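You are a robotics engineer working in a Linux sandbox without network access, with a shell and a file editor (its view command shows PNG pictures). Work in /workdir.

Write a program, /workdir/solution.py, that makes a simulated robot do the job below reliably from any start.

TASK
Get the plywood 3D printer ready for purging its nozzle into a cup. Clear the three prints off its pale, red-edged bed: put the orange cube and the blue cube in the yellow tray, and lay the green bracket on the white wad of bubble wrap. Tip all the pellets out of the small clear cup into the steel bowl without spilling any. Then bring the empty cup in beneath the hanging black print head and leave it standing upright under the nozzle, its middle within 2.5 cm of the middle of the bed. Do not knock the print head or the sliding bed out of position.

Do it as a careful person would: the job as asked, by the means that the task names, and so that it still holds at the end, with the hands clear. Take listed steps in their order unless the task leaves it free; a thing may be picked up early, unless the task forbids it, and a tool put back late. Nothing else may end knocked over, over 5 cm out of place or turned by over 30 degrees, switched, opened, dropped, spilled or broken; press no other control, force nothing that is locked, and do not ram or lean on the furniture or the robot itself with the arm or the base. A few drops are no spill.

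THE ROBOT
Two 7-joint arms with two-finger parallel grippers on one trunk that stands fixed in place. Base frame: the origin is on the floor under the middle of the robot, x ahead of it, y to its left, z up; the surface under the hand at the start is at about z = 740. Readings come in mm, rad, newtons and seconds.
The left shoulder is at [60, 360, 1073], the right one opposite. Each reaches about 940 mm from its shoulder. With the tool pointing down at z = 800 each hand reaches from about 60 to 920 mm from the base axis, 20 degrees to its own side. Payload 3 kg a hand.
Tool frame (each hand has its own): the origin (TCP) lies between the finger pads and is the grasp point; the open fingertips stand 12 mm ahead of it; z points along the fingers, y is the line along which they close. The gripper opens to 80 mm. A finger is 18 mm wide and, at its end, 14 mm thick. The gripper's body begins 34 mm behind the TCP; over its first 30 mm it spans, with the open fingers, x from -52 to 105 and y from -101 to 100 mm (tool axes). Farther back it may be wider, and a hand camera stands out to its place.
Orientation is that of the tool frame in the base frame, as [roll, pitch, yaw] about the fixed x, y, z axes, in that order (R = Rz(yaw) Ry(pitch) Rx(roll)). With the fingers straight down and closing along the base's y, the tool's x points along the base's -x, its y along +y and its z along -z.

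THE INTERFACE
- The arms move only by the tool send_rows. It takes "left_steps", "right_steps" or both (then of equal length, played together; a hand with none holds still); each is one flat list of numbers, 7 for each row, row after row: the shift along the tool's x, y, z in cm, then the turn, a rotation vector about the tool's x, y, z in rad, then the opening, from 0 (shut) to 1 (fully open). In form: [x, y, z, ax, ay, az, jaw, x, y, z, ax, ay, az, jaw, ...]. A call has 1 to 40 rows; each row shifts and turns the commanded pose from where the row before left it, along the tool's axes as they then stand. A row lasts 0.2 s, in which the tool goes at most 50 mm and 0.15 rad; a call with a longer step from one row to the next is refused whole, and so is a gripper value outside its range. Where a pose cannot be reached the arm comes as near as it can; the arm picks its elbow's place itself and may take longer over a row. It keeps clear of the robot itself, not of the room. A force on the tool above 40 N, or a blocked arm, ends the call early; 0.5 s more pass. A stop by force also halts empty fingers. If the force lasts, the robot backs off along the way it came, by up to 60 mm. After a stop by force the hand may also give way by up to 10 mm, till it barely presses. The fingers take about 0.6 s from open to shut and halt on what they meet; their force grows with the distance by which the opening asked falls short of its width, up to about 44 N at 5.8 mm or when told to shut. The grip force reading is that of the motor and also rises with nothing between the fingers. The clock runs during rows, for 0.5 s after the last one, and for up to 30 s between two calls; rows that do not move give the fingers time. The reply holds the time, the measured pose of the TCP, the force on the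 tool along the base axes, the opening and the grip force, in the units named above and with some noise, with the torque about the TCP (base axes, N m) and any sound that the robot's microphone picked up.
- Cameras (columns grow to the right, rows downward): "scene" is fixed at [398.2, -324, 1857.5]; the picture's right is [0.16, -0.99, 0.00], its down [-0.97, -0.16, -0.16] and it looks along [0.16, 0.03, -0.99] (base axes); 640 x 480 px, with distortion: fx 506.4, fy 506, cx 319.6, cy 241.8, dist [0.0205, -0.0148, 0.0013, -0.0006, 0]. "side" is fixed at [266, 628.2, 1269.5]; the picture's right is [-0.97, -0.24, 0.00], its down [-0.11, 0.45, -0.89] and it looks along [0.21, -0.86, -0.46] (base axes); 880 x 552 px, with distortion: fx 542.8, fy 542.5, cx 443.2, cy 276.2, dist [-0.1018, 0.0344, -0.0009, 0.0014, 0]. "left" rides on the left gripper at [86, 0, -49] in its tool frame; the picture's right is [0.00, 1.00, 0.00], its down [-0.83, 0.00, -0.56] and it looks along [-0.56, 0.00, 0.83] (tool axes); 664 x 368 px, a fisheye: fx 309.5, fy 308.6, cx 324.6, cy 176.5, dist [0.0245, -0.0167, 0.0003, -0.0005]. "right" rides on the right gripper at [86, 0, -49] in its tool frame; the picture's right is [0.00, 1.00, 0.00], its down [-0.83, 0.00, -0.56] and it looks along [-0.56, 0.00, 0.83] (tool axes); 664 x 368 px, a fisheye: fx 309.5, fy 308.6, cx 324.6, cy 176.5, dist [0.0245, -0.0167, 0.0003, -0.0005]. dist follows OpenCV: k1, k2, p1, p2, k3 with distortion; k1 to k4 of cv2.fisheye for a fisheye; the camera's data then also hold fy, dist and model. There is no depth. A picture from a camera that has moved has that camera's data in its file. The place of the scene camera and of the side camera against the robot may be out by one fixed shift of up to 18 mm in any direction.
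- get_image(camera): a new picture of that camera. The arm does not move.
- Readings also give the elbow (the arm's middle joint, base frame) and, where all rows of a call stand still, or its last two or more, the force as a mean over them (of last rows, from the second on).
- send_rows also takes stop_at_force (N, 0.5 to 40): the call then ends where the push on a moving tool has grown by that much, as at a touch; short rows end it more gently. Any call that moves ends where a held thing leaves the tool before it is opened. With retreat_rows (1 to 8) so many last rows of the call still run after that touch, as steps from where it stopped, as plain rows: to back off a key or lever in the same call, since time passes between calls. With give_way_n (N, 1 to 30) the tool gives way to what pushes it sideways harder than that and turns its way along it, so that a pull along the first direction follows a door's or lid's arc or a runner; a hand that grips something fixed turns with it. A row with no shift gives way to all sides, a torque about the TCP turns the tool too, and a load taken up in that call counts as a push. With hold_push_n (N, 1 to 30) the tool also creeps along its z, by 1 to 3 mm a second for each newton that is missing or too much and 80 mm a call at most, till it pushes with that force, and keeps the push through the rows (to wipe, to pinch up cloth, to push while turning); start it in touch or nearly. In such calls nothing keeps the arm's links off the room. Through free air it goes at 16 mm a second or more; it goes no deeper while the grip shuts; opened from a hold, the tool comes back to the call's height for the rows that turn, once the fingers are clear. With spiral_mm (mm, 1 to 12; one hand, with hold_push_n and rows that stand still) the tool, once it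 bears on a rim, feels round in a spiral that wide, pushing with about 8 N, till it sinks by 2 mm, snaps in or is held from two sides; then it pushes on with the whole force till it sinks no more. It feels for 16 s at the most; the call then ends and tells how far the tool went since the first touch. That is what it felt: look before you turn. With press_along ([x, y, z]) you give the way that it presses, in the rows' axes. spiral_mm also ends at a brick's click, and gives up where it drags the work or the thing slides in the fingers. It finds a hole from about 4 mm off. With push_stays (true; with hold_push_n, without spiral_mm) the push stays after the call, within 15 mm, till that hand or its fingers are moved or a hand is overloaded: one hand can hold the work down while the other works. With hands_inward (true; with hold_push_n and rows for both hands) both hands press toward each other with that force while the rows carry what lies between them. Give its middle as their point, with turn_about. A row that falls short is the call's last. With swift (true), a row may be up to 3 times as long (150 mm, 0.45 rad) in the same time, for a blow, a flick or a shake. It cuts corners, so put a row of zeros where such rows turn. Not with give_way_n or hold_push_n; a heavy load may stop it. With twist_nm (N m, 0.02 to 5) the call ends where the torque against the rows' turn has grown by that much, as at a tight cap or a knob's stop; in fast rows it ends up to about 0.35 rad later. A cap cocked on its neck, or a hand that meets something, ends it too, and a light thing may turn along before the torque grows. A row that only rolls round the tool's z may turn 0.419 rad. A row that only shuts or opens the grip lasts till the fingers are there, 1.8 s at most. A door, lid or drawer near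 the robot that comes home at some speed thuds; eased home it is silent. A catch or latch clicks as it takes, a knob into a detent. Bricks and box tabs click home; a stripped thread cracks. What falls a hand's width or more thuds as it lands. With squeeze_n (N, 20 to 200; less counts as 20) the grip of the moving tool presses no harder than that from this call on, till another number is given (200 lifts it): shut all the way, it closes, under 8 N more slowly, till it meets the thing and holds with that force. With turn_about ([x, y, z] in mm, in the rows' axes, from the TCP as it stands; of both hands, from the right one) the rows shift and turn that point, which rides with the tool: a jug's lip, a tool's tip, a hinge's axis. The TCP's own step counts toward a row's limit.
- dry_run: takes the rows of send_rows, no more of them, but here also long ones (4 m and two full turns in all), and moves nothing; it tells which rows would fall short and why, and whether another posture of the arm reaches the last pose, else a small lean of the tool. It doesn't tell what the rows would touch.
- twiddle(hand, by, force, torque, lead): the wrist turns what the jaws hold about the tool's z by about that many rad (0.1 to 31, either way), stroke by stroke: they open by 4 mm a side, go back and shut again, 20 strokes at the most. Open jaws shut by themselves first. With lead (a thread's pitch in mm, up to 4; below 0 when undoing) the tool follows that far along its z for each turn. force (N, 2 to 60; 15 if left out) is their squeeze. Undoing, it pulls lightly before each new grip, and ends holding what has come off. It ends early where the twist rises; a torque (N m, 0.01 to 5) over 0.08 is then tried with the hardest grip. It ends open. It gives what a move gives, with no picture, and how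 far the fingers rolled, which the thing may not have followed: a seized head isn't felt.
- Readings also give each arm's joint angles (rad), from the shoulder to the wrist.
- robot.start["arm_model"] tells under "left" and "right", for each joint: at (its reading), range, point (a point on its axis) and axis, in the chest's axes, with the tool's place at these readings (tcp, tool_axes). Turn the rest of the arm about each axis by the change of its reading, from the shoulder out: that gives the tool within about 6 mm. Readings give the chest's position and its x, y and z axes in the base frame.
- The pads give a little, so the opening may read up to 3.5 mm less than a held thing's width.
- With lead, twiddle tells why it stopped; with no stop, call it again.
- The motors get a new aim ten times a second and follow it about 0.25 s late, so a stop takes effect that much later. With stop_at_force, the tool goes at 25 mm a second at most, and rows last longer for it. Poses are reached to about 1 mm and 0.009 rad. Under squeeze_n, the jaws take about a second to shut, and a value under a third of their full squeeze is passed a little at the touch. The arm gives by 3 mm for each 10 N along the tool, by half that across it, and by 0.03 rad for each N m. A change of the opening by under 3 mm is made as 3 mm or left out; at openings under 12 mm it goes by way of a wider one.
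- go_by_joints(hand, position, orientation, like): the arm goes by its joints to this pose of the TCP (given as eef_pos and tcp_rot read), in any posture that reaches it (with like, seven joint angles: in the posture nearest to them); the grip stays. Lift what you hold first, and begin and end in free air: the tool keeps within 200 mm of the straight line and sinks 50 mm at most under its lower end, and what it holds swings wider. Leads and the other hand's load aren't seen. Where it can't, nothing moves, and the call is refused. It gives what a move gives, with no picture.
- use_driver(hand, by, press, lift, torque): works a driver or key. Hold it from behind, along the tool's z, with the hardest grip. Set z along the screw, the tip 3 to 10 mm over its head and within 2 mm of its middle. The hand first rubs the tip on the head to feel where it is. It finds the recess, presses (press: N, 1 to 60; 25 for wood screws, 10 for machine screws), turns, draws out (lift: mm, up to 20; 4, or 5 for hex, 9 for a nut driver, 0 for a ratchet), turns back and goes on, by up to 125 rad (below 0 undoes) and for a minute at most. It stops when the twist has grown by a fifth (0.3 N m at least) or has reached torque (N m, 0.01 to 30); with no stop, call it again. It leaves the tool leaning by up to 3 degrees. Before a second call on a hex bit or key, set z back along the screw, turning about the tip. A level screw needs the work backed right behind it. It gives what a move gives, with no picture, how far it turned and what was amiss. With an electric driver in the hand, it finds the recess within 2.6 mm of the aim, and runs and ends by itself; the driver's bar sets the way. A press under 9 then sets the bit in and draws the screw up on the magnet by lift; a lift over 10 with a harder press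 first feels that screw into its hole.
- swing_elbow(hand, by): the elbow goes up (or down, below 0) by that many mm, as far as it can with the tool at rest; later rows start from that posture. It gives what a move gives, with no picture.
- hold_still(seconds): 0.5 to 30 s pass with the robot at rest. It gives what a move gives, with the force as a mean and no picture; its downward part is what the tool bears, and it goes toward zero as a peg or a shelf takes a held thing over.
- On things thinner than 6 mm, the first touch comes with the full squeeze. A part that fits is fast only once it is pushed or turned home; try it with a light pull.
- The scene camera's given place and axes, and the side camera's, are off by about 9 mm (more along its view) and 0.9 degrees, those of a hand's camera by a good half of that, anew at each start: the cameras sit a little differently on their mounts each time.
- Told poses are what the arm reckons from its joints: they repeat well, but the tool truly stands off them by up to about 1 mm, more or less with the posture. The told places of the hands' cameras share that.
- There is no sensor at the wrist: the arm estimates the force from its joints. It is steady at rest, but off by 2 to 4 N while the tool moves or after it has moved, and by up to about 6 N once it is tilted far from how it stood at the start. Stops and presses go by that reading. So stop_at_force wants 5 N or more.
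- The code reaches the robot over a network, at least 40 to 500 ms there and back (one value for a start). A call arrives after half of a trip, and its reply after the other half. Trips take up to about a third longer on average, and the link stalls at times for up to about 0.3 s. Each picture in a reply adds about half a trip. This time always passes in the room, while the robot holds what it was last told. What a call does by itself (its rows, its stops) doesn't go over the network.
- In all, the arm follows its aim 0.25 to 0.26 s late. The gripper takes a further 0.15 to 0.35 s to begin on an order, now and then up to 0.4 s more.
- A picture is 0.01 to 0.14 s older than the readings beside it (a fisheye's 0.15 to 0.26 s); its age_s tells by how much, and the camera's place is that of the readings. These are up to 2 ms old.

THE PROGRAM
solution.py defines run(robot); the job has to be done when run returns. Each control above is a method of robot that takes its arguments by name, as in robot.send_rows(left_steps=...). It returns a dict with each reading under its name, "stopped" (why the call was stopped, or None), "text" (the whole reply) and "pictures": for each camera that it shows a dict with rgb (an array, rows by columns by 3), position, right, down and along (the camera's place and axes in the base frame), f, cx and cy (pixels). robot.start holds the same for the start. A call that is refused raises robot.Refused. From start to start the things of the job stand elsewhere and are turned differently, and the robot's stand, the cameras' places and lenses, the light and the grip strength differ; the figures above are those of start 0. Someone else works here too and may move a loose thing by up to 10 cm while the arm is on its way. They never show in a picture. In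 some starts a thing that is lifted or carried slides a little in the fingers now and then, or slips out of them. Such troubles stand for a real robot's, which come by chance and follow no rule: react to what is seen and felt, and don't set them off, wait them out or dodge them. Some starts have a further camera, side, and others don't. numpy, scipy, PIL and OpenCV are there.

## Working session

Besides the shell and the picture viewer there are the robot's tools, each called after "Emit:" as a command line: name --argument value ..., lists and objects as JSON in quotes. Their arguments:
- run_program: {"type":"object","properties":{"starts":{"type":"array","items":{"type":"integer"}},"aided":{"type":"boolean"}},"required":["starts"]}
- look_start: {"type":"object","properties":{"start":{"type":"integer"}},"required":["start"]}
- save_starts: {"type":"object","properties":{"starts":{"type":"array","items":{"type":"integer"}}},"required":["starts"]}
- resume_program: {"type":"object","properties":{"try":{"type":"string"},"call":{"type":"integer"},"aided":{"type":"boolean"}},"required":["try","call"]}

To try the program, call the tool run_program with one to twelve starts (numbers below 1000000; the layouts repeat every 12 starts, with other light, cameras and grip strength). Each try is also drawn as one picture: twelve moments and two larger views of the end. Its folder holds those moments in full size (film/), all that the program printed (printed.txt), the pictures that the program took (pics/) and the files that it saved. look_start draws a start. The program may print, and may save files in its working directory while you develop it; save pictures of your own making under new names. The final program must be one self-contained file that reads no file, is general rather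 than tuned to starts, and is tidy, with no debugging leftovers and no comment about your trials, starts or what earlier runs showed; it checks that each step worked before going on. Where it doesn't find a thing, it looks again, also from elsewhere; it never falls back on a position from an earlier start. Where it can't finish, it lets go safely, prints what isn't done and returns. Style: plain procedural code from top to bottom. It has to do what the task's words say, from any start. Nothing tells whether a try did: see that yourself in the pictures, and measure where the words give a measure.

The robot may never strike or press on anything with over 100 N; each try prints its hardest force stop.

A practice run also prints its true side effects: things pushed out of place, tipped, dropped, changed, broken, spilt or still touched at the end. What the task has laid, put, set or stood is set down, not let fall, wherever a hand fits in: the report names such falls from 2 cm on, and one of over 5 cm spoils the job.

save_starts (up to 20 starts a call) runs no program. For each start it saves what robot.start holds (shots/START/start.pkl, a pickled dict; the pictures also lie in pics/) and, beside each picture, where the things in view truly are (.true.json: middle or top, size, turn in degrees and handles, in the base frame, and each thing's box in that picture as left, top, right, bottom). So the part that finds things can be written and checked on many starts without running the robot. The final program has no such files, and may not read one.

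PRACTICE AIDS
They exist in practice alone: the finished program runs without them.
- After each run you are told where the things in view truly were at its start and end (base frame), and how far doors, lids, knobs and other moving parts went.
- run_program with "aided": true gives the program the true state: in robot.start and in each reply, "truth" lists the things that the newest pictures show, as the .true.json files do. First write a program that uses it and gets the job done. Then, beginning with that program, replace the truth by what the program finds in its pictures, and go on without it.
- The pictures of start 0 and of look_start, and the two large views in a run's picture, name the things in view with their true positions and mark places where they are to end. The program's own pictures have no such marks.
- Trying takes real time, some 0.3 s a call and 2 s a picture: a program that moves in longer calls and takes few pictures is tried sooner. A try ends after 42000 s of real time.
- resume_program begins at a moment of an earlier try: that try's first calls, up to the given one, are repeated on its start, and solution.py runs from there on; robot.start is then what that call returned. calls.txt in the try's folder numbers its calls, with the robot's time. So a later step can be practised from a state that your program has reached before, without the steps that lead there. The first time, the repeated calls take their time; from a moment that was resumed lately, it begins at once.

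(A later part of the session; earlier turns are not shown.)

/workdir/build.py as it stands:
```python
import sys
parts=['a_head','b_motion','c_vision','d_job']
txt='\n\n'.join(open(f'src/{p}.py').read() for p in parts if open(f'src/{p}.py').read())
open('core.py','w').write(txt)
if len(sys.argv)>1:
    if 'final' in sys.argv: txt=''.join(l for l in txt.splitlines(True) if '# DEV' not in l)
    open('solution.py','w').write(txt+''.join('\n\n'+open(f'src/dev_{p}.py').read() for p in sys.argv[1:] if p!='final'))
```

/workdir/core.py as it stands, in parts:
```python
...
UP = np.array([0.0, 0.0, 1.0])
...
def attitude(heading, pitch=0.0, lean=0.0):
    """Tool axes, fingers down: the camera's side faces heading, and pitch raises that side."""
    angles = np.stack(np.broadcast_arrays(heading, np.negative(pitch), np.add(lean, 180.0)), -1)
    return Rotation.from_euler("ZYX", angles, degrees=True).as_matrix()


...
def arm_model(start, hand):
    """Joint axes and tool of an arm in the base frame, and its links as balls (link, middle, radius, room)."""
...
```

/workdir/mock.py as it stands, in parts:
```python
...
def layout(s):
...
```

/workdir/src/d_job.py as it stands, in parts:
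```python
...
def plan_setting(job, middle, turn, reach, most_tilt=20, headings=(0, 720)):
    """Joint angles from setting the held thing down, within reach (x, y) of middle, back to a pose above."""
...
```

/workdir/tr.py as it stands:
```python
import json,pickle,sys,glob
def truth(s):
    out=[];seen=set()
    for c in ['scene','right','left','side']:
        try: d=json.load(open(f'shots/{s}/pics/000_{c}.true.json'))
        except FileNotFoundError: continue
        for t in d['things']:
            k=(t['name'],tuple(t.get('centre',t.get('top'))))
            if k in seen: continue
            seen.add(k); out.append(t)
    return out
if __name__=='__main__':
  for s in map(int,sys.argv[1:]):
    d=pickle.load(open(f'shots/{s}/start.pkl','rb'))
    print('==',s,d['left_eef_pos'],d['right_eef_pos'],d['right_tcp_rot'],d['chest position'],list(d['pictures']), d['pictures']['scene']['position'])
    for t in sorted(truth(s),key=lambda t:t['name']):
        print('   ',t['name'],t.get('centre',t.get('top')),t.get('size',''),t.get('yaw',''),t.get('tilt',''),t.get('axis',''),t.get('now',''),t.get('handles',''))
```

```bash
cd /workdir && cat src/d_job.py
```

```text
# ---------------------------------------------------------------- looking for things

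def look_at(job, place, distance, leeway=30, headings=(0, 720), side=UP):
    """Look at a place from about that distance and that side; give the names of what the hand camera sees."""
    beside_cup = job["held"] == "cup"

    def poses(heading, pitch, lean, far, across, back):
        axes = attitude(heading, pitch, lean)
        aside = np.radians(across + np.sign(across) * 25 * beside_cup)
        sight = np.c_[-np.sin(np.radians(back)) * np.cos(aside), np.sin(aside), np.cos(np.radians(back)) * np.cos(aside)]
        sight = np.einsum("nij,nj->ni", axes, sight)
        cost = (over(np.degrees(np.arccos(-sight @ side)), leeway) / 15) ** 2 + (far - 1) ** 2
        cost += free_space(furniture(job), place - sight * np.reshape((30, 60, 90), (3, 1, 1)), TABLE).min(1) < 8
        tcp = place - sight * distance * far[:, None] - axes @ CAMERA
        return [(tcp, axes)], cost + (lean / 60) ** 2 + (across / 60) ** 2 + (over(880, tcp[:, 2]) / 20) ** 2

    if job["held"] is None:
        set_fingers(job, 80)
    ranges = [headings, (-15, 0 if beside_cup else 55), (-15, 15), (0.7, 1.3), (-15, 15), (24, 38)]
    travel(job, choose_posture(job, poses, ranges, obstacles(job), job["width"], [*load_balls(job), (0, 0, 0, 30, 60)], 250)[1][0])
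    return look(job)


def survey(job):
    """Take the hand well clear, and look the whole table over from there."""
    def poses(heading, pitch, x, y):
        tcp = job["bed"]["at"] + np.c_[x - 290, y + 260, 0 * x + 250]
        return [(tcp, attitude(heading, pitch))], ((heading - 180) ** 2 + x ** 2 + y ** 2) / 200 ** 2

    set_fingers(job, 80)
    travel(job, choose_posture(job, poses, [(170, 190), (18, 24), (-40, 40), (-40, 40)], obstacles(job), 80, (), 100)[1][0])
    look(job)


def find_bed(job):
    """Find the bed, turning the hand for other views if need be; then measure it from two more sides."""
    first = joints(job)
    for roll in 0.5, -0.5, 0:
        if locate_bed(job):
            break
        swing(job, first + roll * np.eye(7)[6])
    else:
        raise RuntimeError("it is not to be seen")
    look(job)
    views = [job["view"]]
    for x, y, distance, headings in (-20, 0, 250, (30, 110)), (-70, -30, 160, (240, 340)):
        look_at(job, job["bed"]["at"] + level(job["bed"]["turn"], x, y), distance, 35, headings)
        views.append(job["view"])
        calibrate(job, views)


def find_things(job):
    survey(job)
    for name in SIZE:
        find(job, name)


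def known(job, name):
    return name in job["things"] and bool(job["things"][name]["views"])


def find(job, name):
    """Make sure that a thing's place is known: look where it last was, then over the bed and the table."""
    places = [job["things"][name]["at"]] * 2 if name in job["things"] else []
    places += [job["bed"]["at"] + level(job["bed"]["turn"], x, y) - UP * z for x, y, z in
               ((-330, 330, 72), (-330, 560, 72), (-20, 0, 0), (-380, 40, 50), (-190, 120, 72), (-230, -60, 72), (-80, 240, 72))]
    for count, place in enumerate(places * 2):
        if known(job, name):
            return
        try:
            look_at(job, place, (280, 200)[count % 2], (20, 40)[count // len(places)])
        except RuntimeError as trouble:
            print(f"Looking for the {name}: {trouble}.")
    if not known(job, name):
        raise RuntimeError(f"the {name} is nowhere to be seen")


def sides_to_raise(job, name):
    """The side that a fallen print has its top on, if any; all sides of a cube whose Z is hidden, the least seen first."""
    find(job, name)
    thing = job["things"][name]
    if name == "bracket":
        return [side_toward(thing, thing["top"])] if thing["top"][2] < 0.5 else []
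    views = list(thing["views"])
    for count in range(6):
        faces = np.r_[[UP], level(thing["turn"] % 90 + np.arange(0, 360, 90), 1)]
        likeness, detail = np.transpose([[letter_on(job, view, thing, face) for face in faces] for view in views])
        likeness, detail = (likeness * (detail > 0.5)).max(1), detail.max(1)
        if likeness.max() > 0.7:
            return [faces[likeness.argmax()]] if likeness.argmax() else []
        if count == 0 or count < len(faces) and detail[count] < 0.6:
            side = (UP + faces[count]) / np.linalg.norm(UP + faces[count])
            if name in look_at(job, thing["at"] + UP * thing["size"][2] / 2, 190, 15, side=side):
                thing, views = job["things"][name], views + [job["view"]]
            elif count == 0:
                thing["views"] = []
                raise RuntimeError(f"the {name} is not where it was")
    return list(faces[1 + np.argsort(detail[1:])])


def side_toward(thing, way):
    """The normal of that side of a thing which faces most nearly this way."""
    return max(level(thing["turn"] + np.arange(0, 360, 90), 1), key=way.dot)


def approach(job, name, plan, tolerance):
    """Go to the last posture of plan() and look; plan anew as long as the thing is not where it was taken to be.

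    The planned joint angles come back, with the thing's shift since they were planned.
    """
    held = job["held"]
    for _ in range(5):
        find(job, name)
        if job["held"] != held:
            raise RuntimeError(f"the {held} is no longer in the hand")
        before, q = job["things"][name], plan()
        travel(job, q[-1])
        if name not in look(job):
            job["things"][name]["views"] = []
            continue
        now = job["things"][name]
        shift, turned = now["at"] - before["at"], wrap(now["turn"] - before["turn"], SYMMETRY[name])
        if np.linalg.norm(shift) < tolerance and abs(turned) < 10 and now["size"] == before["size"]:
            return q, shift
    raise RuntimeError(f"the place of the {name} stays unsure")


# ---------------------------------------------------------------- handling things

def opening_for(thing):
    return min(thing["size"][0] + 24, 80)


def plan_grasp(job, name):
    """Joint angles from the grasp of a thing back to a pose clear above it."""
    thing, boxes = job["things"][name], obstacles(job, name)
    size, turn = thing["size"], thing["turn"]

    def poses(heading, pitch, lean, height, slant):
        askew, hold, cost = wrap(heading - turn - 90, min(SYMMETRY[name], 180)), thing["at"], 0.05 * slant ** 2
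        if name == "cup":
            # With the camera's side low, raising it later tips the cup away from the hand's body.
            hold, cost = hold + level(heading, 4), cost + ((pitch + 48) / 20) ** 2
        else:
            cost += (lean / 20) ** 2 + (pitch / 130) ** 2 + ((height - LOWEST) / 20) ** 2
        if name == "bracket":
            # It is taken by the edges of its upright plate or, where there is no room for that, by the plate's top.
            by_top = (abs(askew) > 50) & (size[2] >= 40)
            askew, height = np.where(by_top, wrap(askew, 90), askew), np.where(by_top, size[2] + 2, height)
            hold = hold + level(turn, 0, np.where(by_top, size[1] / 2 - 2, 15 * (size[1] < 50)))
            # A slanted hand spares the arm a tight fold at the wad, which lies close to the shoulder.
            cost += 0.5 * by_top + (askew / 28) ** 6 + 0.3 * over(1, abs(pitch) / 28)
        way_out = 50 * (UP - level(heading, np.tan(np.radians(pitch * slant))))
        passing = free_space(boxes, thing["at"] + way_out / 2, thing["at"][2])
        cost += np.tanh((askew / 25) ** 2) + (over(np.hypot(*size[:2]) / 2 - 8 * (name == "cup"), passing) / 10) ** 2
        return [(hold + UP * height[:, None] + way_out * part, attitude(heading, pitch, lean)) for part in (0, 0.45, 1)], cost

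    ranges = [(-52, -25), (0, 0), (64, 64)] if name == "cup" else [(-32, 62), (-22, 22), (LOWEST, size[2] + 4)]
    return choose_posture(job, poses, [(0, 720), *ranges, (0, 1)], boxes, opening_for(thing))[1]


def plan_roll(job, name, side):
    """The same for a print that is to come up with this side: the hand leans toward it, to lean the other way later."""
    thing = job["things"][name]
    side = side_toward(thing, side)
    hold, bearing = thing["at"] + side * (-13 if name == "bracket" else 4), np.degrees(np.arctan2(side[1], side[0]))

    def poses(further, height):
        axes = attitude(bearing + 180 * (further > 0), further + np.where(further > 0, 44, -20))
        cost = ((16 - abs(further)) / 30) ** 2 + ((height - LOWEST) / 20) ** 2
        return [(hold + UP * (height[:, None] + lift), axes) for lift in (0, 22, 50)], cost

    return choose_posture(job, poses, [(-16, 16), (LOWEST, 24)], obstacles(job, name), opening_for(thing))[1]


def can_roll(job, name, side):
    try:
        plan_roll(job, name, side)
    except RuntimeError:
        return False
    return True


def pick(job, name, side=None):
    """Grasp a thing and lift it. If a side is given, it is to be set down with that side up."""
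    def plan():
        set_fingers(job, opening_for(job["things"][name]))
        return plan_grasp(job, name) if side is None else plan_roll(job, name, side)

    narrowest, squeeze = (55, 20) if name == "cup" else (2, 200)
    q, shift = approach(job, name, plan, 5)
    thing, target, above = job["things"][name], forward(job["arm"], q)[0][0] + shift, tool(job)[0]
    if np.linalg.norm(shift) > 2:
        slide(job, above + shift)
    slide(job, target, 5, stop_at_force=10)
    reached = np.linalg.norm(tool(job)[0] - target) < 6
    if reached:
        set_fingers(job, 0, squeeze_n=squeeze)
    if not reached or not narrowest < job["width"] < opening_for(thing) - 6:
        set_fingers(job, min(opening_for(thing) + 4, 80))
        slide(job, above, 10)
        thing["views"] = []
        raise RuntimeError("the grasp missed" if reached else "the fingers met something")
    tcp, axes = tool(job)
    # A thing that lies flat against the pads has turned with them; one that is held by its corners has not.
    kept = (1, job["width"] > thing["size"][0] + 1.5, 1)
    top, under_weight = UP, thing["at"] + level(thing["turn"], 0, 7 * (name == "bracket"))
    if side is not None:
        top = side_toward(thing, side)
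        under_weight = thing["at"] + (UP * thing["size"][2] - top * SIZE[name][2]) / 2
    upward = top @ axes * kept
    job.update({"held": name, "held width": job["width"], "upward": upward / np.linalg.norm(upward),
                "foot": (under_weight - tcp) @ axes * (1, name == "bracket", 1), "facing": level(thing["turn"], 1) @ axes})
    job["set down"].discard(name)
    slide(job, above, 8)


def plan_setting(job, middle, turn, reach, most_tilt=20, headings=(0, 720)):
    """Joint angles from setting the held thing down, within reach (x, y) of middle, back to a pose above."""
    size, boxes, upward = job["things"][job["held"]]["size"], obstacles(job), job["upward"]
    pitch, lean = np.degrees([np.arcsin(upward[0]), np.arctan2(-upward[1], -upward[2])])
    radius = size[0] / 2 if job["held"] == "cup" else np.hypot(*size[:2]) / 2

    def poses(heading, tilt, x, y):
        axes, spot = attitude(heading, pitch + tilt, lean), middle + level(turn, x, y)
        tcp = spot + UP * size[1] / 2 * abs(np.sin(np.radians(tilt)))[:, None] - axes @ job["foot"]
        tcp[:, 2] = np.maximum(tcp[:, 2], middle[2] + LOWEST)
        cost = 0.6 * (tilt / most_tilt) ** 2 + 0.1 * (x / reach[0]) ** 2 + 0.1 * (y / reach[1]) ** 2
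        cost += (over(radius + 14, free_space(boxes, spot + UP * 10, middle[2])) / 10) ** 2
        cost += (over(job["bed"]["at"][0] + TABLE_FRONT + 45, spot[:, 0]) / 30) ** 2
        return [(tcp + UP * height, axes) for height in (0, 25, 55)], cost

    tilts = (0, 0) if job["held"] == "cup" else (-most_tilt, most_tilt)
    ranges = [headings, tilts, (-reach[0], reach[0]), (-reach[1], reach[1])]
    return choose_posture(job, poses, ranges, boxes, min(job["width"] + 18, 80))[1]


def set_down(job, target):
    """Lower the TCP to target, or till the held thing touches; let go, rise and look at it."""
    name, above = job["held"], tool(job)[0]
    if not slide(job, target + UP * 14, 5, stop_at_force=9):
        slide(job, target, 2, stop_at_force=7)
    tcp, axes = tool(job)
    # A thing that has slid down in the fingers touches early, but not by more than they overlapped it.
    if tcp[2] - target[2] > job["things"][name]["size"][2] + axes[2] @ job["foot"] + 14:
        slide(job, above, 10)
        raise RuntimeError("something is in the way")
    job["held"], facing = None, axes @ job["facing"]
    job["things"][name].update(at=tcp + axes @ job["foot"], turn=np.degrees(np.arctan2(facing[1], facing[0])), views=[])
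    job["set down"].add(name)
    set_fingers(job, min(job["width"] + 18, 80))
    slide(job, np.r_[tcp[:2], above[2]], 10)
    if name == "cup" or name not in look(job):
        look_at(job, job["things"][name]["at"] + UP * SIZE[name][2] / 2, 200, 20)
    find(job, name)


def lies_on(job, name, support):
    if not (known(job, name) and support in job["things"]):
        return False
    thing, under = job["things"][name], job["things"][support]
    offset = level(-under["turn"], *(thing["at"] - under["at"])[:2])
    return all(abs(offset[:2]) < np.array(under["size"][:2]) / 2 - 12)


def stand_up(job, name):
    """If a print has fallen over, bring it back on to its foot on the bed, by a quarter turn at a time."""
    for _ in range(6):
        headings = (0, 720)
        if job["held"] is None:
            sides = sides_to_raise(job, name)
            if not sides:
                return
            side = next((side for side in sides if can_roll(job, name, side)), None)
            pick(job, name, side)
            if side is None:  # there is no room to roll it where it lay: put it with that side toward the open front
                across = tool(job)[1][:, 1]
                headings = np.add((230, 290), np.degrees(np.arctan2(np.cross(sides[0], across)[2], sides[0] @ across)))
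        q = plan_setting(job, job["bed"]["at"] + level(job["bed"]["turn"], -70), job["bed"]["turn"], (20, 80), 26, headings)
        travel(job, q[-1])
        set_down(job, forward(job["arm"], q)[0][0])
    raise RuntimeError(f"the {name} does not come upright")


def clear_print(job, name, support):
    """Take a print to the tray or the wad, and see that it lies there."""
    def plan():
        under, limits = job["things"][support], ((55, 25), 20) if support == "tray" else ((12, 2), 4)
        return plan_setting(job, under["at"] + UP * FLOOR[support], under["turn"], *limits)

    if job["held"] is None:
        find(job, support)
        find(job, name)
        attempt(job, f"Righting the {name}", 3, stand_up, name)
    if job["held"] is None:
        if name in job["set down"] and lies_on(job, name, support):
            return
        pick(job, name)
    q, shift = approach(job, support, plan, 8)
    set_down(job, forward(job["arm"], q)[0][0] + shift)
    if not lies_on(job, name, support):
        raise RuntimeError(f"the {name} has not come to lie on the {support}")


def plan_pour(job, tilt):
    """Joint angles from the cup tipped by tilt over the bowl back to a pose beside the bowl that shows it."""
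    bowl, upward = job["things"]["bowl"]["at"] + UP * SIZE["bowl"][2], job["upward"]
    pitch = np.degrees(np.arctan2(upward[0], -upward[2]))
    lip = job["foot"] + upward * SIZE["cup"][2] + np.cross((0, 1, 0), upward) * SIZE["cup"][0] / 2

    def poses(heading, higher, side):
        stops = []
        for tipped, height, aside in ((tilt, 18, 0), (115, 15, 0), (102, 15, 0), (90, 17, 0), (75, 30, 0), (55, 58, 0), (42, 95, 135)):
            axes = attitude(heading, pitch + tipped)
            over_bowl = bowl + level(heading, 15, aside * np.sign(side)) + UP * (height + higher[:, None])
            stops.append((over_bowl - axes @ lip, axes))
        return stops, (higher / 25) ** 2

    return choose_posture(job, poses, [(0, 720), (0, 35), (-1, 1)], obstacles(job), job["width"], load_balls(job), 300)[1]


def pour(job):
    """Tip the pellets into the bowl, and see that none is left in the cup."""
    if job["held"] is None:
        for name in "bowl", "cup":
            if name not in look_at(job, job["things"][name]["at"] + UP * 40, 230):
                job["things"][name]["views"] = []
                find(job, name)
        pick(job, "cup")
    q, _ = approach(job, "bowl", lambda: plan_pour(job, 136 if job["poured"] else 128), 6)
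    for posture in q[-2], q[-3]:
        swing(job, posture)
    for start, end in zip(q[-3::-1], q[-4::-1]):
        swing(job, (start + end) / 2)
        swing(job, end)
    command(job, "hold_still", seconds=1.5)
    job["poured"] = True
    for posture in q[3], q[5], q[6]:
        swing(job, posture)
    look(job)
    tcp, axes = tool(job)
    if flecks(job, tcp + axes @ (job["foot"] + 18 * job["upward"]), 19) > 0.45:
        raise RuntimeError("there are still pellets in the cup")
    if flecks(job, job["things"]["bowl"]["at"] + UP * 8, 30) < 4:
        raise RuntimeError("no pellets are to be seen in the bowl")
    job["emptied"] = True


def cup_stands(job):
    return known(job, "cup") and np.linalg.norm(job["things"]["cup"]["at"] - job["bed"]["at"]) < 19


def stand_cup(job):
    """Stand the cup under the nozzle, which hangs a little before the bed's middle, and see that it is there."""
    if job["held"] is None:
        find(job, "cup")
        if cup_stands(job):
            return
        pick(job, "cup")
    q = plan_setting(job, job["bed"]["at"] + level(job["bed"]["turn"], -5), 0, (1, 1))
    travel(job, q[-1])
    set_down(job, forward(job["arm"], q)[0][0])
    if not cup_stands(job):
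        raise RuntimeError("the cup does not stand in the middle of the bed")


def put_aside(job):
    """Set whatever is still held down on a free spot of the table."""
    if job["held"]:
        middle = np.r_[(job["bed"]["at"] + level(job["bed"]["turn"], -290, 380))[:2], TABLE]
        q = plan_setting(job, middle, job["bed"]["turn"], (140, 200), 60)
        travel(job, q[-1])
        set_down(job, forward(job["arm"], q)[0][0])


# ---------------------------------------------------------------- the job

def attempt(job, what, tries, step, *arguments):
    """Do a step, and again while it goes wrong. Tell whether it worked."""
    for _ in range(tries):
        try:
            step(job, *arguments)
            return True
        except RuntimeError as trouble:
            print(f"{what}: {trouble}.")
    return False


def undone(job):
    steps = [f"{name} to the {support}" for name, support in PRINTS.items() if not lies_on(job, name, support)]
    return steps + ["pellets into the bowl"] * (not job["emptied"]) + ["cup under the nozzle"] * (not cup_stands(job))


def do_steps(job):
    """Go through the steps in their order, as far as they work; what is found done is passed over."""
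    for name, support in PRINTS.items():
        if not attempt(job, f"Clearing the {name}", 5, clear_print, name, support):
            if not attempt(job, "Letting go", 3, put_aside):
                return
    if all(lies_on(job, *pair) for pair in PRINTS.items()) and (job["emptied"] or attempt(job, "Pouring", 4, pour)):
        attempt(job, "Standing the cup", 5, stand_cup)


def run(robot):
    job = {"robot": robot, "reply": robot.start, "arm": arm_model(robot.start, "right"), "things": {}, "held": None,
           "opening": 80.0, "width": robot.start["right_gripper_width"], "white": np.ones(3), "mount": np.zeros(6),
           "set down": set(), "poured": False, "emptied": False}
    first_steps = ("Making room", 2, make_room), ("Finding the bed", 3, find_bed), ("Finding the things", 2, find_things)
    if all(attempt(job, *step) for step in first_steps):
        # A further round is for a print that the others had hemmed in, or for what someone has moved since.
        for _ in range(3):
            do_steps(job)
            if not (attempt(job, "Letting go", 3, put_aside) and attempt(job, "Withdrawing", 2, survey) and undone(job)):
                break
    print("Not done: " + "; ".join(undone(job)) if undone(job) else "Done.")
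```

```bash
cd /workdir && cat src/dev_log.py mock.py ed.py
```

```text
# ================= development only =================
import pickle, time
np.set_printoptions(suppress=True, precision=1, linewidth=200)
DEV = dict(truth={}, meta=[], calls=[])
NAMES = {'printed bracket': 'bracket', 'pellet cup': 'cup', 'sorting bowl': 'bowl', 'kitting tray floor': 'tray', 'wad of bubble wrap': 'wad', 'plywood printer bed': 'bed'}
def note(*a):
    line = '%5.1f ' % DEV['job']['reply']['time'] + ' '.join(str(x) for x in a)
    DEV['calls'].append(line); print(line)
def bare(job): return {a: dict(b, views=len(b['views'])) for a, b in job['things'].items()}
def take_truth(job, truth):
    W, seen = DEV['truth'], {}
    cubes = [t for t in truth if t['name'] == 'test cube']
    if len(cubes) == 2: seen['orange cube'], seen['blue cube'] = cubes
    elif cubes:
        where = lambda n: tool(job)[0] if DEV.get('carried') == n else W.get(n, {'centre': [9e3] * 3})['centre']
        seen[min(list(PRINTS)[:2], key=lambda n: np.linalg.norm(np.array(cubes[0]['centre']) - where(n)))] = cubes[0]
    for t in truth:
        if t['name'] in NAMES: seen[NAMES[t['name']]] = t
    for n, t in seen.items():
        t.setdefault('centre', t.get('top'))
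        if n == job['held']:
            tcp, axes = tool(job); off = (np.array(t['centre']) - tcp) @ axes - job['foot'] + 7 * (n == 'bracket') * np.cross(job['upward'], job['facing']) - job['upward'] * job['things'][n]['size'][2] / 2
            tilt = np.degrees(np.arccos(np.clip(axes[2] @ job['upward'], -1, 1)))
            if np.linalg.norm(off) > 3.5 or 4 < abs(tilt - t['tilt']) < 45: note('in hand', n, 'off', off, 'tilt %.0f/%.0f' % (t['tilt'], tilt))
        elif n == DEV.get('carried'):
            note('lies', n, t['centre'], t['tilt']); DEV['carried'] = None
        elif n in W and np.linalg.norm(np.array(t['centre']) - W[n]['centre']) > 2.5: note('MOVED', n, W[n]['centre'], W[n].get('yaw'), '->', t['centre'], t.get('yaw'), t.get('tilt'), 'tcp', tool(job)[0].round())
        W[n] = t
    return seen
def spy(job):
    robot = job['robot']; DEV['job'] = job
    class Spy:
        start, Refused = robot.start, robot.Refused
        def __getattr__(self, control):
            def call(**k):
                before = job['reply']; r = getattr(robot, control)(**k)
                if job['held']: DEV['carried'] = job['held']
                DEV['n'] = DEV.get('n', 0) + 1
                if control == 'get_image':
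                    DEV['seen'] = take_truth(job, r.get('truth', []))
                    DEV['meta'].append(dict(n=DEV['n'], camera=k['camera'], truth=dict(DEV['truth']), seen=list(DEV['seen']), tool=tool(job), time=before['time'], things=bare(job),
                                            **{key: job.get(key) for key in ('held', 'width', 'foot', 'upward', 'poured', 'mount', 'bed')}))
                    return r
                extra = ''
                if control == 'go_by_joints' and k['hand'] == 'right':
                    arm = job['arm']; _, _, tu, sh = forward(arm, np.array([k['like'], r['right_joint angles']]))
                    P = np.einsum('nkij,kj->nki', tu[:, arm['link']], arm['middle']) + sh[:, arm['link']]; d = np.linalg.norm(P[0] - P[1], axis=1)
                    extra = 'dev elbow %.0f wrist %.0f' % (d[:5].max(), d[-4:].max())
                    if d[:5].max() > 40 or d[-4:].max() > 22: note(DEV['n'], extra, np.round(k['like'], 2).tolist(), r['right_joint angles'])
                if control != 'hold_still': DEV['calls'].append('%5.1f #%d %s %s w%.1f F%s q%s %s %s' % (r['time'], DEV['n'], control[:4], r['right_eef_pos'], r['right_gripper_width'], r['right_wrist_force'], np.round(r['right_joint angles'], 2).tolist(), extra, r['stopped'] or ''))
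                odd = {a: b for a, b in r.items() if a not in robot.start and 'allow' not in a and 'mean' not in a and 'stop' not in a}
                if r['stopped'] or odd: note('#%d' % DEV['n'], control, r['stopped'], r['right_eef_pos'], r['right_wrist_force'], r['right_gripper_width'], str(odd)[:200])
                return r
            return call
    job['robot'] = Spy()
    take_truth(job, robot.start.get('truth', []))
plain_attempt, plain_run, plain_choose = attempt, run, choose_posture
def attempt(job, what, *a):
    if DEV.get('job') is not job: spy(job)
    DEV['calls'].append('--- ' + what)
    return plain_attempt(job, what, *a)
def choose_posture(job, poses, *a, **k):
    x, q = plain_choose(job, poses, *a, **k); DEV['calls'].append('    %s %s' % (poses.__qualname__.split('.')[0], x)); return x, q
plain_locate, plain_flecks, plain_calibrate = locate, flecks, calibrate
def locate(job, view, name):
    job['last fit'] = None; old = job['things'].get(name); th = plain_locate(job, view, name); lf = job['last fit']
    if lf and (th or lf[3][0] > .5 and lf[4][0] > .5):
        line = '      #%d %s %s %s %.0f %s fit %.2f/%.2f' % (DEV['n'], 'saw' if th else 'no', name, (lf[0] - job['bed']['at'] * (1, 1, 0)).round(), wrap(lf[1], 360), '' if lf[2] == SIZE[name] else np.array(lf[2]), lf[3][0], lf[4][0])
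        t = DEV['seen'].get(name); loud = DEV['n'] > 30 and th and old and np.linalg.norm(th['at'] - old['at']) > 15
        if t:
            e = lf[0] - np.r_[t['centre'][:2], t.get('foot_top_z', [740])[0]]; a = wrap(lf[1] - t['yaw'], SYMMETRY[name]); line += ' err %s %.0f' % (e.round(), a)
            loud = loud or th and DEV['n'] > 16 and (np.linalg.norm(e) > 9 or abs(a) > 15 and t.get('tilt', 0) < 20)
        DEV['calls'].append(line)
        if loud: print(line)
    return th
plain_sides = sides_to_raise
def sides_to_raise(job, name):
    s = plain_sides(job, name); tilt = DEV['truth'].get(name, {}).get('tilt', 0)
    if s or tilt > 20: note('sides', name, np.array(s).round(1).tolist(), np.array(job['things'][name]['size']), 'true tilt', tilt)
    return s
def flecks(job, *a):
    v = plain_flecks(job, *a); note('flecks %.2f' % v); return v
def calibrate(job, views):
    plain_calibrate(job, views)
    if len(views) == 3: note('bed', job['bed']['at'], '%.1f' % job['bed']['turn'], job['mount'])
def run(robot):
    t = time.process_time()
    try: plain_run(robot)
    finally:
        job = DEV['job']; print('cpu %.0f' % (time.process_time() - t))
        pickle.dump(dict(meta=DEV['meta'], things=bare(job), bed=job.get('bed'), mount=job.get('mount')), open('meta.pkl', 'wb')); open('log.txt', 'w').write('\n'.join(DEV['calls']) + '\n')
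"""kinematic offline test of the planner: python3 mock.py first last (>=12: random layouts)"""
import os; os.environ['OMP_NUM_THREADS']=os.environ['OPENBLAS_NUM_THREADS']='1'
import sys,pickle,time,numpy as np,types
import core as C
from tr import truth
from scipy.spatial.transform import Rotation as Ro
np.set_printoptions(suppress=True,precision=2,linewidth=200)
BN=['table','leftarm','ped','sh','pedL','shL','bed','head','nozzle','bar','sideL','sideR','rodL','rodR','motL','motR','beam','wire1','wire2','board','muffs','tape','carton','camp','desk','console','encl']
def layout(s):
    T=truth(s%12); W={}; cubes=['orange cube','blue cube']
    for t in T:
        n={'printed bracket':'bracket','pellet cup':'cup','sorting bowl':'bowl','kitting tray floor':'tray','wad of bubble wrap':'wad'}.get(t['name'])
        if t['name']=='test cube': n=cubes.pop(0)
        if t['name']=='plywood printer bed': bed=np.r_[t['centre'][:2],812.]
        if n: W[n]=dict(at=np.r_[t.get('centre',t.get('top'))[:2],812. if n in C.PRINTS else 740.],turn=t['yaw'],size=C.SIZE[n],views=[],top=C.UP.copy())
    if s>=12:
        g=np.random.default_rng(s)
        while 1:
            P=g.uniform((-121,-117),(75,112),(3,2))
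            if min(np.linalg.norm(P[i]-P[i-1]) for i in range(3))>59: break
        for n,p in zip(C.PRINTS,P): W[n].update(at=bed+[*p,0],turn=g.uniform(0,360))
        while 1:
            c,b=g.uniform((-440,180),(-260,460),(2,2))
            tb=np.float32([*(W['tray']['at']-bed)[:2],0,200,140,30,W['tray']['turn'],0,1])
            if 115<np.linalg.norm(c-b)<240 and b[1]>240 and C.gap(tb,*c,0)>45 and C.gap(tb,*b,0)>70 and C.gap(np.float32([-274,93,0,70,130,30,0,0,1]),*c,0)>45: break
        W['cup']['at']=np.r_[bed[:2]+c,740]; W['bowl']['at']=np.r_[bed[:2]+b,740]
    if os.environ.get('TIP'):
        g=np.random.default_rng(s+1); n='orange cube'; W[n]['top']=[*C.level(W[n]['turn']+90*np.arange(4),1),-C.UP][g.integers(5)]
        size,_,top=C.shapes('bracket')[g.integers(1,5)]; n='bracket'; W[n].update(size=size,top=C.level(W[n]['turn'],*top[:2])+C.UP*top[2])
    return bed,W
def test(s,verbose=False):
    st=pickle.load(open(f'shots/{s%36}/start.pkl','rb')); bed,W=layout(s)
    arm=C.arm_model(st,'right'); S=dict(q=np.array(st['right_joint angles']),w=80.,t=0.,n=0,job=None,worst=(9,),low=[]); r0={k:v for k,v in st.items() if k!='pictures'}
    def reply():
        p,T=C.forward(arm,S['q'][None])[:2]; S['n']+=1
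        return {**r0,'right_joint angles':S['q'].copy(),'right_eef_pos':p[0],'right_tcp_rot':Ro.from_matrix(T[0]).as_euler('xyz'),'right_gripper_width':S['w'],'stopped':None}
    def check(Q,kind):
        job=S['job'] or dict(bed=dict(at=bed,turn=0.),things=W,held=None)
        near=min(W,key=lambda n:np.linalg.norm(W[n]['at'][:2]-C.forward(arm,Q)[0][:,:2],axis=1).min()+999*(n in('tray','wad','bowl'))) if kind=='rows' else None
        B=C.obstacles(job,near); B[:,8]=1; a=dict(arm,room=arm['room']*0+1); H=C.HAND; C.HAND=[h[:4]+(1,) for h in H]
        load=[l[:4]+(1,) for l in C.load_balls(job)] if kind!='rows' else []
        C.HAND=H; B=C.obstacles(job,near); d=[C.crowding(arm,Q,[b],S['w'],C.load_balls(job) if kind!='rows' else []).min() for b in B]
        k=int(np.argmin(d))
        if d[k]<.55: S['low'].append('%s:%s:%s %.2f'%(S.get('phase',''),kind,BN[k] if k<len(BN) else 'thing%d'%(k-len(BN)),d[k]))
    def go_by_joints(hand,position,orientation,like):
        if hand=='right':
            q=np.array(like); check(np.linspace(S['q'],q,25),'go'); S['t']+=1+1.3*np.abs(q-S['q']).max(); S['q']=q
            if verbose: print('   go',np.round(position),q)
        elif verbose: print('   left',position,np.array(like))
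        return reply()
    def send_rows(right_steps,**k):
        Q=[S['q']]
        for row in np.reshape(right_steps,(-1,7)):
            p,T=C.forward(arm,Q[-1][None])[:2]; Q.append(C.inverse(arm,Q[-1][None],p+T[0]@row[:3]*10,T,3)[0][0])
        S['q']=Q[-1]; S['t']+=.7+.2*len(Q); p=C.forward(arm,Q[-1][None])[0][0]
        if row[6]>0:
            if S.get('held'):
                w=W[S['held']]; w['at']=S['job']['things'][S['held']]['at'].copy(); w['at'][2]=C.resting_height(S['job'],S['held'],w['at'][:1],w['at'][1:2])[0]; w['views']=[]
                top=T[0]@S['T'].T@w['top']; b=np.degrees(np.arctan2(T[0][1,1],T[0][0,1])); F=np.r_[[C.UP,-C.UP],C.level(b+90*np.arange(4),1)]
                if S['held']=='bracket' and top[2]>.35: w.update(size=C.SIZE['bracket'],top=C.UP.copy(),turn=b)
                elif S['held']=='bracket': w.update(top=top,turn=S['job']['things']['bracket']['turn'])
                else: w.update(top=F[(F@top).argmax()],turn=b)
                S['held']=None
            S['w']=row[6]*80
        elif not S.get('held'):
            S['held']=min((*C.PRINTS,'cup'),key=lambda n:np.linalg.norm(W[n]['at'][:2]-p[:2])); S['T']=T[0]; S['w']=63. if S['held']=='cup' else 30.
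        check(np.array(Q),'rows'); return reply()
    def look(job):
        for n in W:
            job['view']=C.tool(job)[0]+C.tool(job)[1]@C.CAMERA; W[n]['views']=sorted(W[n]['views']+[job['view']],key=lambda e:np.linalg.norm(e-W[n]['at']))[:3]
            if n!=job['held']: job['things'][n]=dict(W[n])
        return set(W)
    def find_bed(job):
        S['job']=job; job['bed']=dict(at=bed,turn=0.); job['view']=0; return True
    C.look,C.locate_bed,C.calibrate,C.flecks=look,find_bed,lambda *a:0,lambda j,m,r:9*(r>25)
    def letter(job,eye,cube,face):
        r=eye-cube['at']-15*(C.UP+face); return float(face@cube['top']>.9),310*face@r/(r@r)
    C.letter_on=letter
    if not hasattr(C,'cp0'): C.cp0=C.choose_posture
    notes=[]
    def cp(job,poses,*a,**k):
        kind=poses.__qualname__.split('.')[0]; S['phase']=kind.replace('plan_','')+str(sum(n[0]=='g' for n in notes)+(kind=='plan_grasp')); t=time.time(); x,q=C.cp0(job,poses,*a,**k); x=x.copy(); x[0]%=360
        sn=C.strain(arm,q).max()
        if verbose: print(kind,x,'strain %.2f cpu %.1f'%(sn,time.time()-t))
        if kind=='plan_roll': x[0]=C.wrap(x[0],360)
        if kind in('plan_grasp','plan_pour','plan_setting','plan_roll'): notes.append(kind[5]+','.join('%.0f'%v for v in x[:4 if kind=='plan_grasp' else 2])+('!%.1f'%sn if sn>.15 else ''))
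        return x,q
    C.choose_posture=cp
    robot=types.SimpleNamespace(start=st,Refused=KeyError,go_by_joints=go_by_joints,send_rows=send_rows,hold_still=lambda seconds:reply())
    t=time.time(); print('==',s,end=' '); C.run(robot); print('  calls',S['n'],'sim %.0f cpu %.0f'%(S['t'],time.time()-t),' '.join(notes),'\n   ',S['low'],flush=True)
if __name__=='__main__':
    for s in range(int(sys.argv[1]),int(sys.argv[2])+1): test(s,len(sys.argv)>3)
def edit(f,*pairs):
    """pairs: (old,new) or ((from,upto),new)"""
    s=open(f).read()
    for a,b in pairs:
        if isinstance(a,tuple):
            i=s.index(a[0]); j=s.index(a[1],i) if a[1] else len(s); s=s[:i]+b+s[j:]
        else:
            assert a in s,a; s=s.replace(a,b)
    open(f,'w').write(s)
```

```bash
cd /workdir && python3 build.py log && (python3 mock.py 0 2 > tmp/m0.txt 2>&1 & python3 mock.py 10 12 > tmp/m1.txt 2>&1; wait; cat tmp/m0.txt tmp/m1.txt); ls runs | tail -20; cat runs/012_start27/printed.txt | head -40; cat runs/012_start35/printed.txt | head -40
```

```text
== 0 Done.
  calls 125 sim 203 cpu 6 g312,37,0,19 s343,-1 g346,40,-7,19 s0,-12 g276,22,3,21 s211,-1 g62,-48,0,64 p241,0 s150,0 
    []
== 1 Done.
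  calls 135 sim 223 cpu 7 g257,33,0,19 s7,0 g227,-20,0,19 s343,-1 g0,53,5,22 s135,-2 g19,-47,0,64 p241,2!0.2 s141,0 
    [':rows:desk 0.50']
== 2 Done.
  calls 136 sim 231 cpu 9 g340,50,1,21 s350,-7 g282,43,0,21 s212,-13 g3,55,2,19 s204,-0 g78,-47,0,64 p283,3 s146,0 
    []
== 10 Done.
  calls 125 sim 205 cpu 7 g32,34,-2,25 s93,-4 g105,-12,-0,19 s257,1 g58,27,-4,19 s183,2 g344,-46,0,64 p255,3 s149,0 
    []
== 11 Done.
  calls 124 sim 211 cpu 7 g338,24,-1,19 s25,-2 g126,-30,-4,24 s212,1 g183,-7,2,20 s113,-4!0.5 g43,-48,0,64 p253,4!0.3 s138,0 
    []
== 12 Done.
  calls 137 sim 227 cpu 9 g311,45,-3,23 s343,-1 g9,58,1,28 s267,-13 g60,28,1,19 s200,-1 g65,-46,0,64 p278,7 s141,0 
    [':rows:desk 0.27']
010_start1
010_start3
010_start5
010_start7
011_start11
011_start3
011_start5
011_start7
012_start24
012_start25
012_start26
012_start27
012_start28
012_start29
012_start30
012_start31
012_start32
012_start33
012_start34
012_start35
 40.2 bed [ 745.7 -455.2  812. ] -0.1 [3.5 0.5 1.  0.  0.4 0.2]
103.1 lies orange cube [481.0, 124.0, 759.0] 0
131.4 #70 go_by_joints stopped (right hand): the held thing left the tool; the commanded pose is now the measured one [578.4, -344.4, 888.7] [0.9, -0.6, 0.8] 1.3 {'heard': 'thud'}
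Clearing the blue cube: the blue cube slipped out of the fingers.
140.3 lies blue cube [533.0, -374.0, 755.0] 90
      #75 saw blue cube [-213.   80.  740.] -156  fit 0.94/1.00 err [-0. -1.  0.] 1
Righting the blue cube: the blue cube is not where it was.
Righting the blue cube: the blue cube is not where it was.
Righting the blue cube: the blue cube is not where it was.
Clearing the blue cube: the arm has no room there.
Righting the blue cube: the blue cube is not where it was.
Righting the blue cube: the blue cube is not where it was.
Righting the blue cube: the blue cube is not where it was.
Clearing the blue cube: the arm has no room there.
Righting the blue cube: the blue cube is not where it was.
Righting the blue cube: the blue cube is not where it was.
Righting the blue cube: the blue cube is not where it was.
Clearing the blue cube: the arm has no room there.
Righting the blue cube: the blue cube is not where it was.
Righting the blue cube: the blue cube is not where it was.
Righting the blue cube: the blue cube is not where it was.
Clearing the blue cube: the arm has no room there.
534.9 lies bracket [345.0, -480.0, 828.0] 6
Righting the blue cube: the blue cube is not where it was.
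Righting the blue cube: the blue cube is not where it was.
Righting the blue cube: the blue cube is not where it was.
Clearing the blue cube: the arm has no room there.
Righting the blue cube: the blue cube is not where it was.
Righting the blue cube: the blue cube is not where it was.
Righting the blue cube: the blue cube is not where it was.
Clearing the blue cube: the arm has no room there.
Righting the blue cube: the blue cube is not where it was.
Righting the blue cube: the blue cube is not where it was.
Righting the blue cube: the blue cube is not where it was.
Clearing the blue cube: the arm has no room there.
Righting the blue cube: the blue cube is not where it was.
Righting the blue cube: the blue cube is not where it was.
Righting the blue cube: the blue cube is not where it was.
Clearing the blue cube: the arm has no room there.
Righting the blue cube: the blue cube is not where it was.
 32.6 bed [ 695.2 -455.1  812. ] 0.1 [-0.5  4.2  0.1  0.4 -0.2 -0.3]
 88.2 lies orange cube [406.0, 140.0, 759.0] 0
133.3 lies blue cube [346.0, 139.0, 759.0] 0
Clearing the bracket: the arm has no room there.
Clearing the bracket: the arm has no room there.
Clearing the bracket: the arm has no room there.
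Clearing the bracket: the arm has no room there.
Clearing the bracket: the arm has no room there.
176.2 lies bracket [436.0, -159.0, 760.0] 0
232.6 lies bracket [283.0, -467.0, 827.0] 6
304.4 flecks 0.12
304.4 flecks 10.13
319.7 #189 send_rows stopped in row 7 (right hand): the force on the tool changed by as much as was asked; the commanded pose now lies on the row's line, as far along as the tool got [688.1, -451.9, 881.5] [1.7, -1.0, 2.7] 62.1 {}
335.8 lies cup [687.0, -449.0, 852.0] 0
Done.
cpu 76
```

```bash
cd /workdir && python3 build.py log && grep -n "plan_grasp\|plan_setting\|Clearing\|lies" runs/012_start35/log.txt | head -40; grep -n "saw wad" runs/012_start35/log.txt | head -5
```

```text
45:--- Clearing the orange cube
48:    plan_grasp [158.1 -22.5  -1.   20.2   0.5]
59:    plan_setting [657.2  -2.2   9.5  -5.4]
73: 88.2 lies orange cube [406.0, 140.0, 759.0] 0
76:--- Clearing the blue cube
79:    plan_grasp [302.   40.8   0.4  21.6   0.3]
88:    plan_setting [367.5  -9.3 -55.   -2.9]
105:133.3 lies blue cube [346.0, 139.0, 759.0] 0
110:--- Clearing the bracket
113:    plan_grasp [537.7  -3.2   3.6  24.3   0. ]
122:    plan_setting [255.3   5.2  29.3 -77.3]
132:176.2 lies bracket [436.0, -159.0, 760.0] 0
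150:--- Clearing the orange cube
152:--- Clearing the blue cube
154:--- Clearing the bracket
157:    plan_grasp [616.1  -9.3  -0.8  19.7   0.5]
169:    plan_setting [109.7  -2.7  11.6  -0.2]
182:232.6 lies bracket [283.0, -467.0, 827.0] 6
203:    plan_grasp [401.6 -49.7   0.   64.    0.3]
240:    plan_setting [498.4   0.    0.   -0.1]
249:321.8 #189 send [688.1, -451.9, 881.5] w62.1 F[1.7, -1.0, 2.7] q[0.91, 0.87, -0.92, 2.25, 0.45, -0.22, 0.63]  stopped in row 7 (right hand): the force on the tool changed by as much as was asked; the commanded pose now lies on the row's line, as far along as the tool got
250:319.7 #189 send_rows stopped in row 7 (right hand): the force on the tool changed by as much as was asked; the commanded pose now lies on the row's line, as far along as the tool got [688.1, -451.9, 881.5] [1.7, -1.0, 2.7] 62.1 {}
260:335.8 lies cup [687.0, -449.0, 852.0] 0
41:      #28 saw wad [-411.  -31.  740.] 81  fit 0.98/1.00 err [-3. -2.  0.] -1
144:      #107 saw wad [-411.  -31.  740.] 81  fit 0.98/1.00 err [-3. -2.  0.] -1
177:      #127 saw wad [-407.  -32.  740.] 79  fit 0.92/0.46 err [ 1. -3.  0.] -3
183:      #133 saw wad [-407.  -32.  740.] 79  fit 0.74/0.64 err [ 1. -3.  0.] -3
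193:      #140 saw wad [-407.  -32.  740.] 79  fit 0.67/0.67 err [ 1. -3.  0.] -3
```

Emit:
run_program --starts '[27]' --aided true

```text
start 27: the program ran to its end; ended at 494 s after 267 calls; force stops 0; side effects: none; picture: runs/013_start27/film.png
truly, at the start (base frame, mm): test cube middle [739.0, -486.0, 827.0], turned 166.0 degrees; kitting tray floor top [470.0, 130.0, 743.0], turned 0.0 degrees; test cube middle [705.0, -569.0, 827.0], turned -29.0 degrees; printed bracket middle [772.0, -422.0, 832.0], turned -89.0 degrees; wad of bubble wrap middle [337.0, -484.0, 775.0], turned -98.0 degrees; pellet cup middle [414.0, -223.0, 780.0], turned 16.0 degrees; sorting bowl middle [427.0, -78.0, 763.0], turned 151.0 degrees; plywood printer bed middle [745.0, -455.0, 804.0], slid to 60.0 (shut -60.0, open 60.0); bike load selector dial middle [236.0, -591.0, 1100.0], turned to 0.0 degrees (shut 0.0, open 120.0); bike desk middle [128.0, -750.0, 1136.0], slid to -0.0 (shut 0.0, open 100.0); kitting tray middle [470.0, 130.0, 755.0], turned 0.0 degrees; packed sleeping bag middle [885.0, 0.0, 1103.0], turned -90.0 degrees; small carton middle [471.0, -362.0, 782.0], turned -90.0 degrees; plywood printer power switch middle [789.0, -283.0, 1034.0], turned to -0.0 degrees (shut 0.0, open 50.0); filament feed tube middle [536.0, -779.0, 1250.0]; plywood printer print head middle [726.0, -455.0, 1132.0], slid to 0.0 (shut -120.0, open 120.0)
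truly, at the end (base frame, mm): test cube middle [458.0, 135.0, 759.0], turned -157.0 degrees; kitting tray floor top [470.0, 130.0, 743.0], turned 0.0 degrees; test cube middle [511.0, 130.0, 759.0], turned 16.0 degrees; printed bracket middle [328.0, -482.0, 826.0], turned -84.0 degrees; wad of bubble wrap middle [337.0, -484.0, 775.0], turned -98.0 degrees; pellet cup middle [743.0, -457.0, 852.0], turned 37.0 degrees; sorting bowl middle [427.0, -78.0, 763.0], turned 151.0 degrees; plywood printer bed middle [745.0, -455.0, 804.0], slid to 60.0 (shut -60.0, open 60.0); small carton middle [471.0, -362.0, 782.0], turned -90.0 degrees; plywood printer power switch middle [789.0, -283.0, 1034.0], turned to -0.0 degrees (shut 0.0, open 50.0); plywood printer print head middle [726.0, -455.0, 1132.0], slid to 0.0 (shut -120.0, open 120.0); plywood printer gantry middle [759.0, -460.0, 1130.0], slid to 240.0 (shut 0.0, open 250.0)
truly, parts that move: plywood printer bed slides from -60 (shut) to 60 (open) mm: 60 at the start, 60 to 60 on the way, 60 at the end; bike load selector dial turns from 0 (shut) to 120 (open) degrees: 0 at the start, 0 to 0 on the way, 0 at the end; bike desk slides from 0 (shut) to 100 (open) mm: -0 at the start, -0 to -0 on the way, -0 at the end; plywood printer power switch turns from 0 (shut) to 50 (open) degrees: -0 at the start, -0 to -0 on the way, -0 at the end; plywood printer print head slides from -120 (shut) to 120 (open) mm: 0 at the start, 0 to 0 on the way, 0 at the end; bike desk clamp knob turns from 0 (shut) to 180 (open) degrees: 180 at the start, 180 to 180 on the way, 180 at the end; plywood printer gantry slides from 0 (shut) to 250 (open) mm: 240 at the start, 240 to 240 on the way, 240 at the end; plywood printer home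 button slides from 0 (shut) to 3 (open) mm: -0 at the start, -0 to -0 on the way, -0 at the end
 38.1 bed [ 745.6 -455.4  812. ] -0.2 [ 3.4  0.7  1.1 -0.   0.4  0.3]
101.0 lies orange cube [458.0, 135.0, 759.0] 0
137.3 #77 send_rows stopped in row 7 (right hand): the held thing left the tool; the commanded pose is now the measured one [704.6, -568.2, 883.1] [-0.2, 0.7, 1.1] 20.0 {}
Clearing the blue cube: the blue cube slipped out of the fingers.
146.2 lies blue cube [711.0, -569.0, 827.0] 0
      #82 saw blue cube [ -34. -113.  812.] 157  fit 0.97/1.00 err [ 0.  0. -0.] 1
192.8 lies blue cube [511.0, 130.0, 759.0] 0
225.5 #124 go_by_joints stopped (right hand): the held thing left the tool; the commanded pose is now the measured one [565.8, -435.1, 902.9] [0.6, -0.9, -1.4] 0.0 {'heard': 'thud'}
Clearing the bracket: the bracket slipped out of the fingers.
232.7 lies bracket [554.0, -433.0, 755.0] 90
232.7 sides bracket [[-0.9, 0.4, 0.0]] [44. 40. 30.] true tilt 90
300.6 lies bracket [649.0, -443.0, 827.0] 90
      #160 saw bracket [-97.  13. 812.] -158 [44. 40. 30.] fit 0.97/1.00 err [-0.  1. -0.] 80
300.6 sides bracket [[-0.4, 0.9, 0.0]] [44. 40. 30.] true tilt 90
328.8 #174 go_by_joints stopped (right hand): the held thing left the tool; the commanded pose is now the measured one [670.7, -452.1, 886.2] [-0.5, 0.5, 0.5] 0.0 {}
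Righting the bracket: the bracket slipped out of the fingers.
336.0 lies bracket [695.0, -425.0, 832.0] 0
      #178 saw bracket [-50.  30. 812.] 41  fit 0.96/1.00 err [ 0.  0. -0.] 0
373.8 lies bracket [328.0, -482.0, 826.0] 6
452.9 flecks 0.16
452.9 flecks 11.29
479.5 258 dev elbow 4 wrist 24 [1.18, 0.8, -1.24, 2.39, -0.1, -0.19, -1.96] [1.18, 0.808, -1.286, 2.384, -0.318, -0.195, -1.765]
482.2 lies cup [743.0, -457.0, 852.0] 0
Done.
cpu 82
```

```bash
cd /workdir && cat > w3.py <<'EOF'
import os; os.environ['OMP_NUM_THREADS']=os.environ['OPENBLAS_NUM_THREADS']='1'
import sys,pickle,numpy as np,core as C,mock
ev=C.evolve; last={}
def evolve(*a,**k):
    r=ev(*a,**k); last['c']=r[1]; return r
C.evolve=evolve
P=list(range(-32,63,8)); print(' '*28,' '.join('%5d'%p for p in P))
for s in map(int,sys.argv[1:]):
    st=pickle.load(open(f'shots/{s}/start.pkl','rb')); bed,W=mock.layout(s%12); out=[]
    for p in P:
        A=C.attitude(0,p); job=dict(arm=C.arm_model(st,'right'),reply=st,things=W,bed=dict(at=bed,turn=0.),held='bracket',width=30.,upward=C.UP@A,foot=np.array([8,0,-20.])@A)
        try: C.plan_setting(job,W['wad']['at']+C.UP*67,W['wad']['turn'],(12,2),4); out.append('%5.2f'%last['c'])
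        except RuntimeError: out.append('    X')
    print('%2d'%s,bed[:2],W['wad']['at'][:2],' '.join(out),flush=True)
EOF
(python3 w3.py 0 1 2 3 4 5 > tmp/a.txt & python3 w3.py 6 7 8 9 10 11 > tmp/b.txt; wait; cat tmp/a.txt tmp/b.txt)
```

```text
                               -32   -24   -16    -8     0     8    16    24    32    40    48    56
 0 [ 795. -455.] [ 387. -484.]  0.29  0.34  0.34  0.36  0.44  0.35  0.28  0.26  0.24  0.21  0.19  0.95
 1 [ 695. -455.] [ 301. -406.]  0.49  0.50  0.63  0.67  1.35  0.74  0.63  0.41  0.37  0.24  0.19  1.48
 2 [ 745. -405.] [ 337. -434.]  0.28  0.41  0.44  0.66  0.84  0.54  0.43  0.36  0.24  0.21  0.18  0.94
 3 [ 745. -455.] [ 337. -484.]  0.29  0.35  0.43  0.54  0.68  0.51  0.48  0.30  0.23  0.21  0.18  0.94
 4 [ 745. -405.] [ 337. -434.]  0.25  0.41  0.53  0.65  0.83  0.57  0.42  0.36  0.24  0.20  0.17  0.94
 5 [ 745. -405.] [ 337. -434.]  0.25  0.41  0.44  0.65  0.84  0.58  0.51  0.36  0.24  0.21  0.18  0.95
                               -32   -24   -16    -8     0     8    16    24    32    40    48    56
 6 [ 745. -405.] [ 337. -434.]  0.25  0.41  0.43  0.65  0.83  0.58  0.44  0.37  0.23  0.20  0.18  0.94
 7 [ 745. -405.] [ 337. -434.]  0.30  0.40  0.44  0.66  0.84  0.59  0.59  0.36  0.24  0.21  0.18  0.94
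 8 [ 695. -505.] [ 287. -534.]  0.33  0.43  0.53  0.74  0.89  0.67  0.56  0.47  0.28  0.21  0.18  0.94
 9 [ 745. -455.] [ 337. -484.]  0.29  0.35  0.55  0.56  0.68  0.49  0.37  0.30  0.23  0.21  0.18  0.94
10 [ 745. -405.] [ 337. -434.]  0.24  0.42  0.58  0.65  0.84  0.58  0.59  0.36  0.23  0.20  0.18  0.94
11 [ 695. -455.] [ 287. -484.]  0.44  0.46  0.76  1.17  2.27  0.89  0.61  0.59  0.32  0.22  0.17  0.93
```

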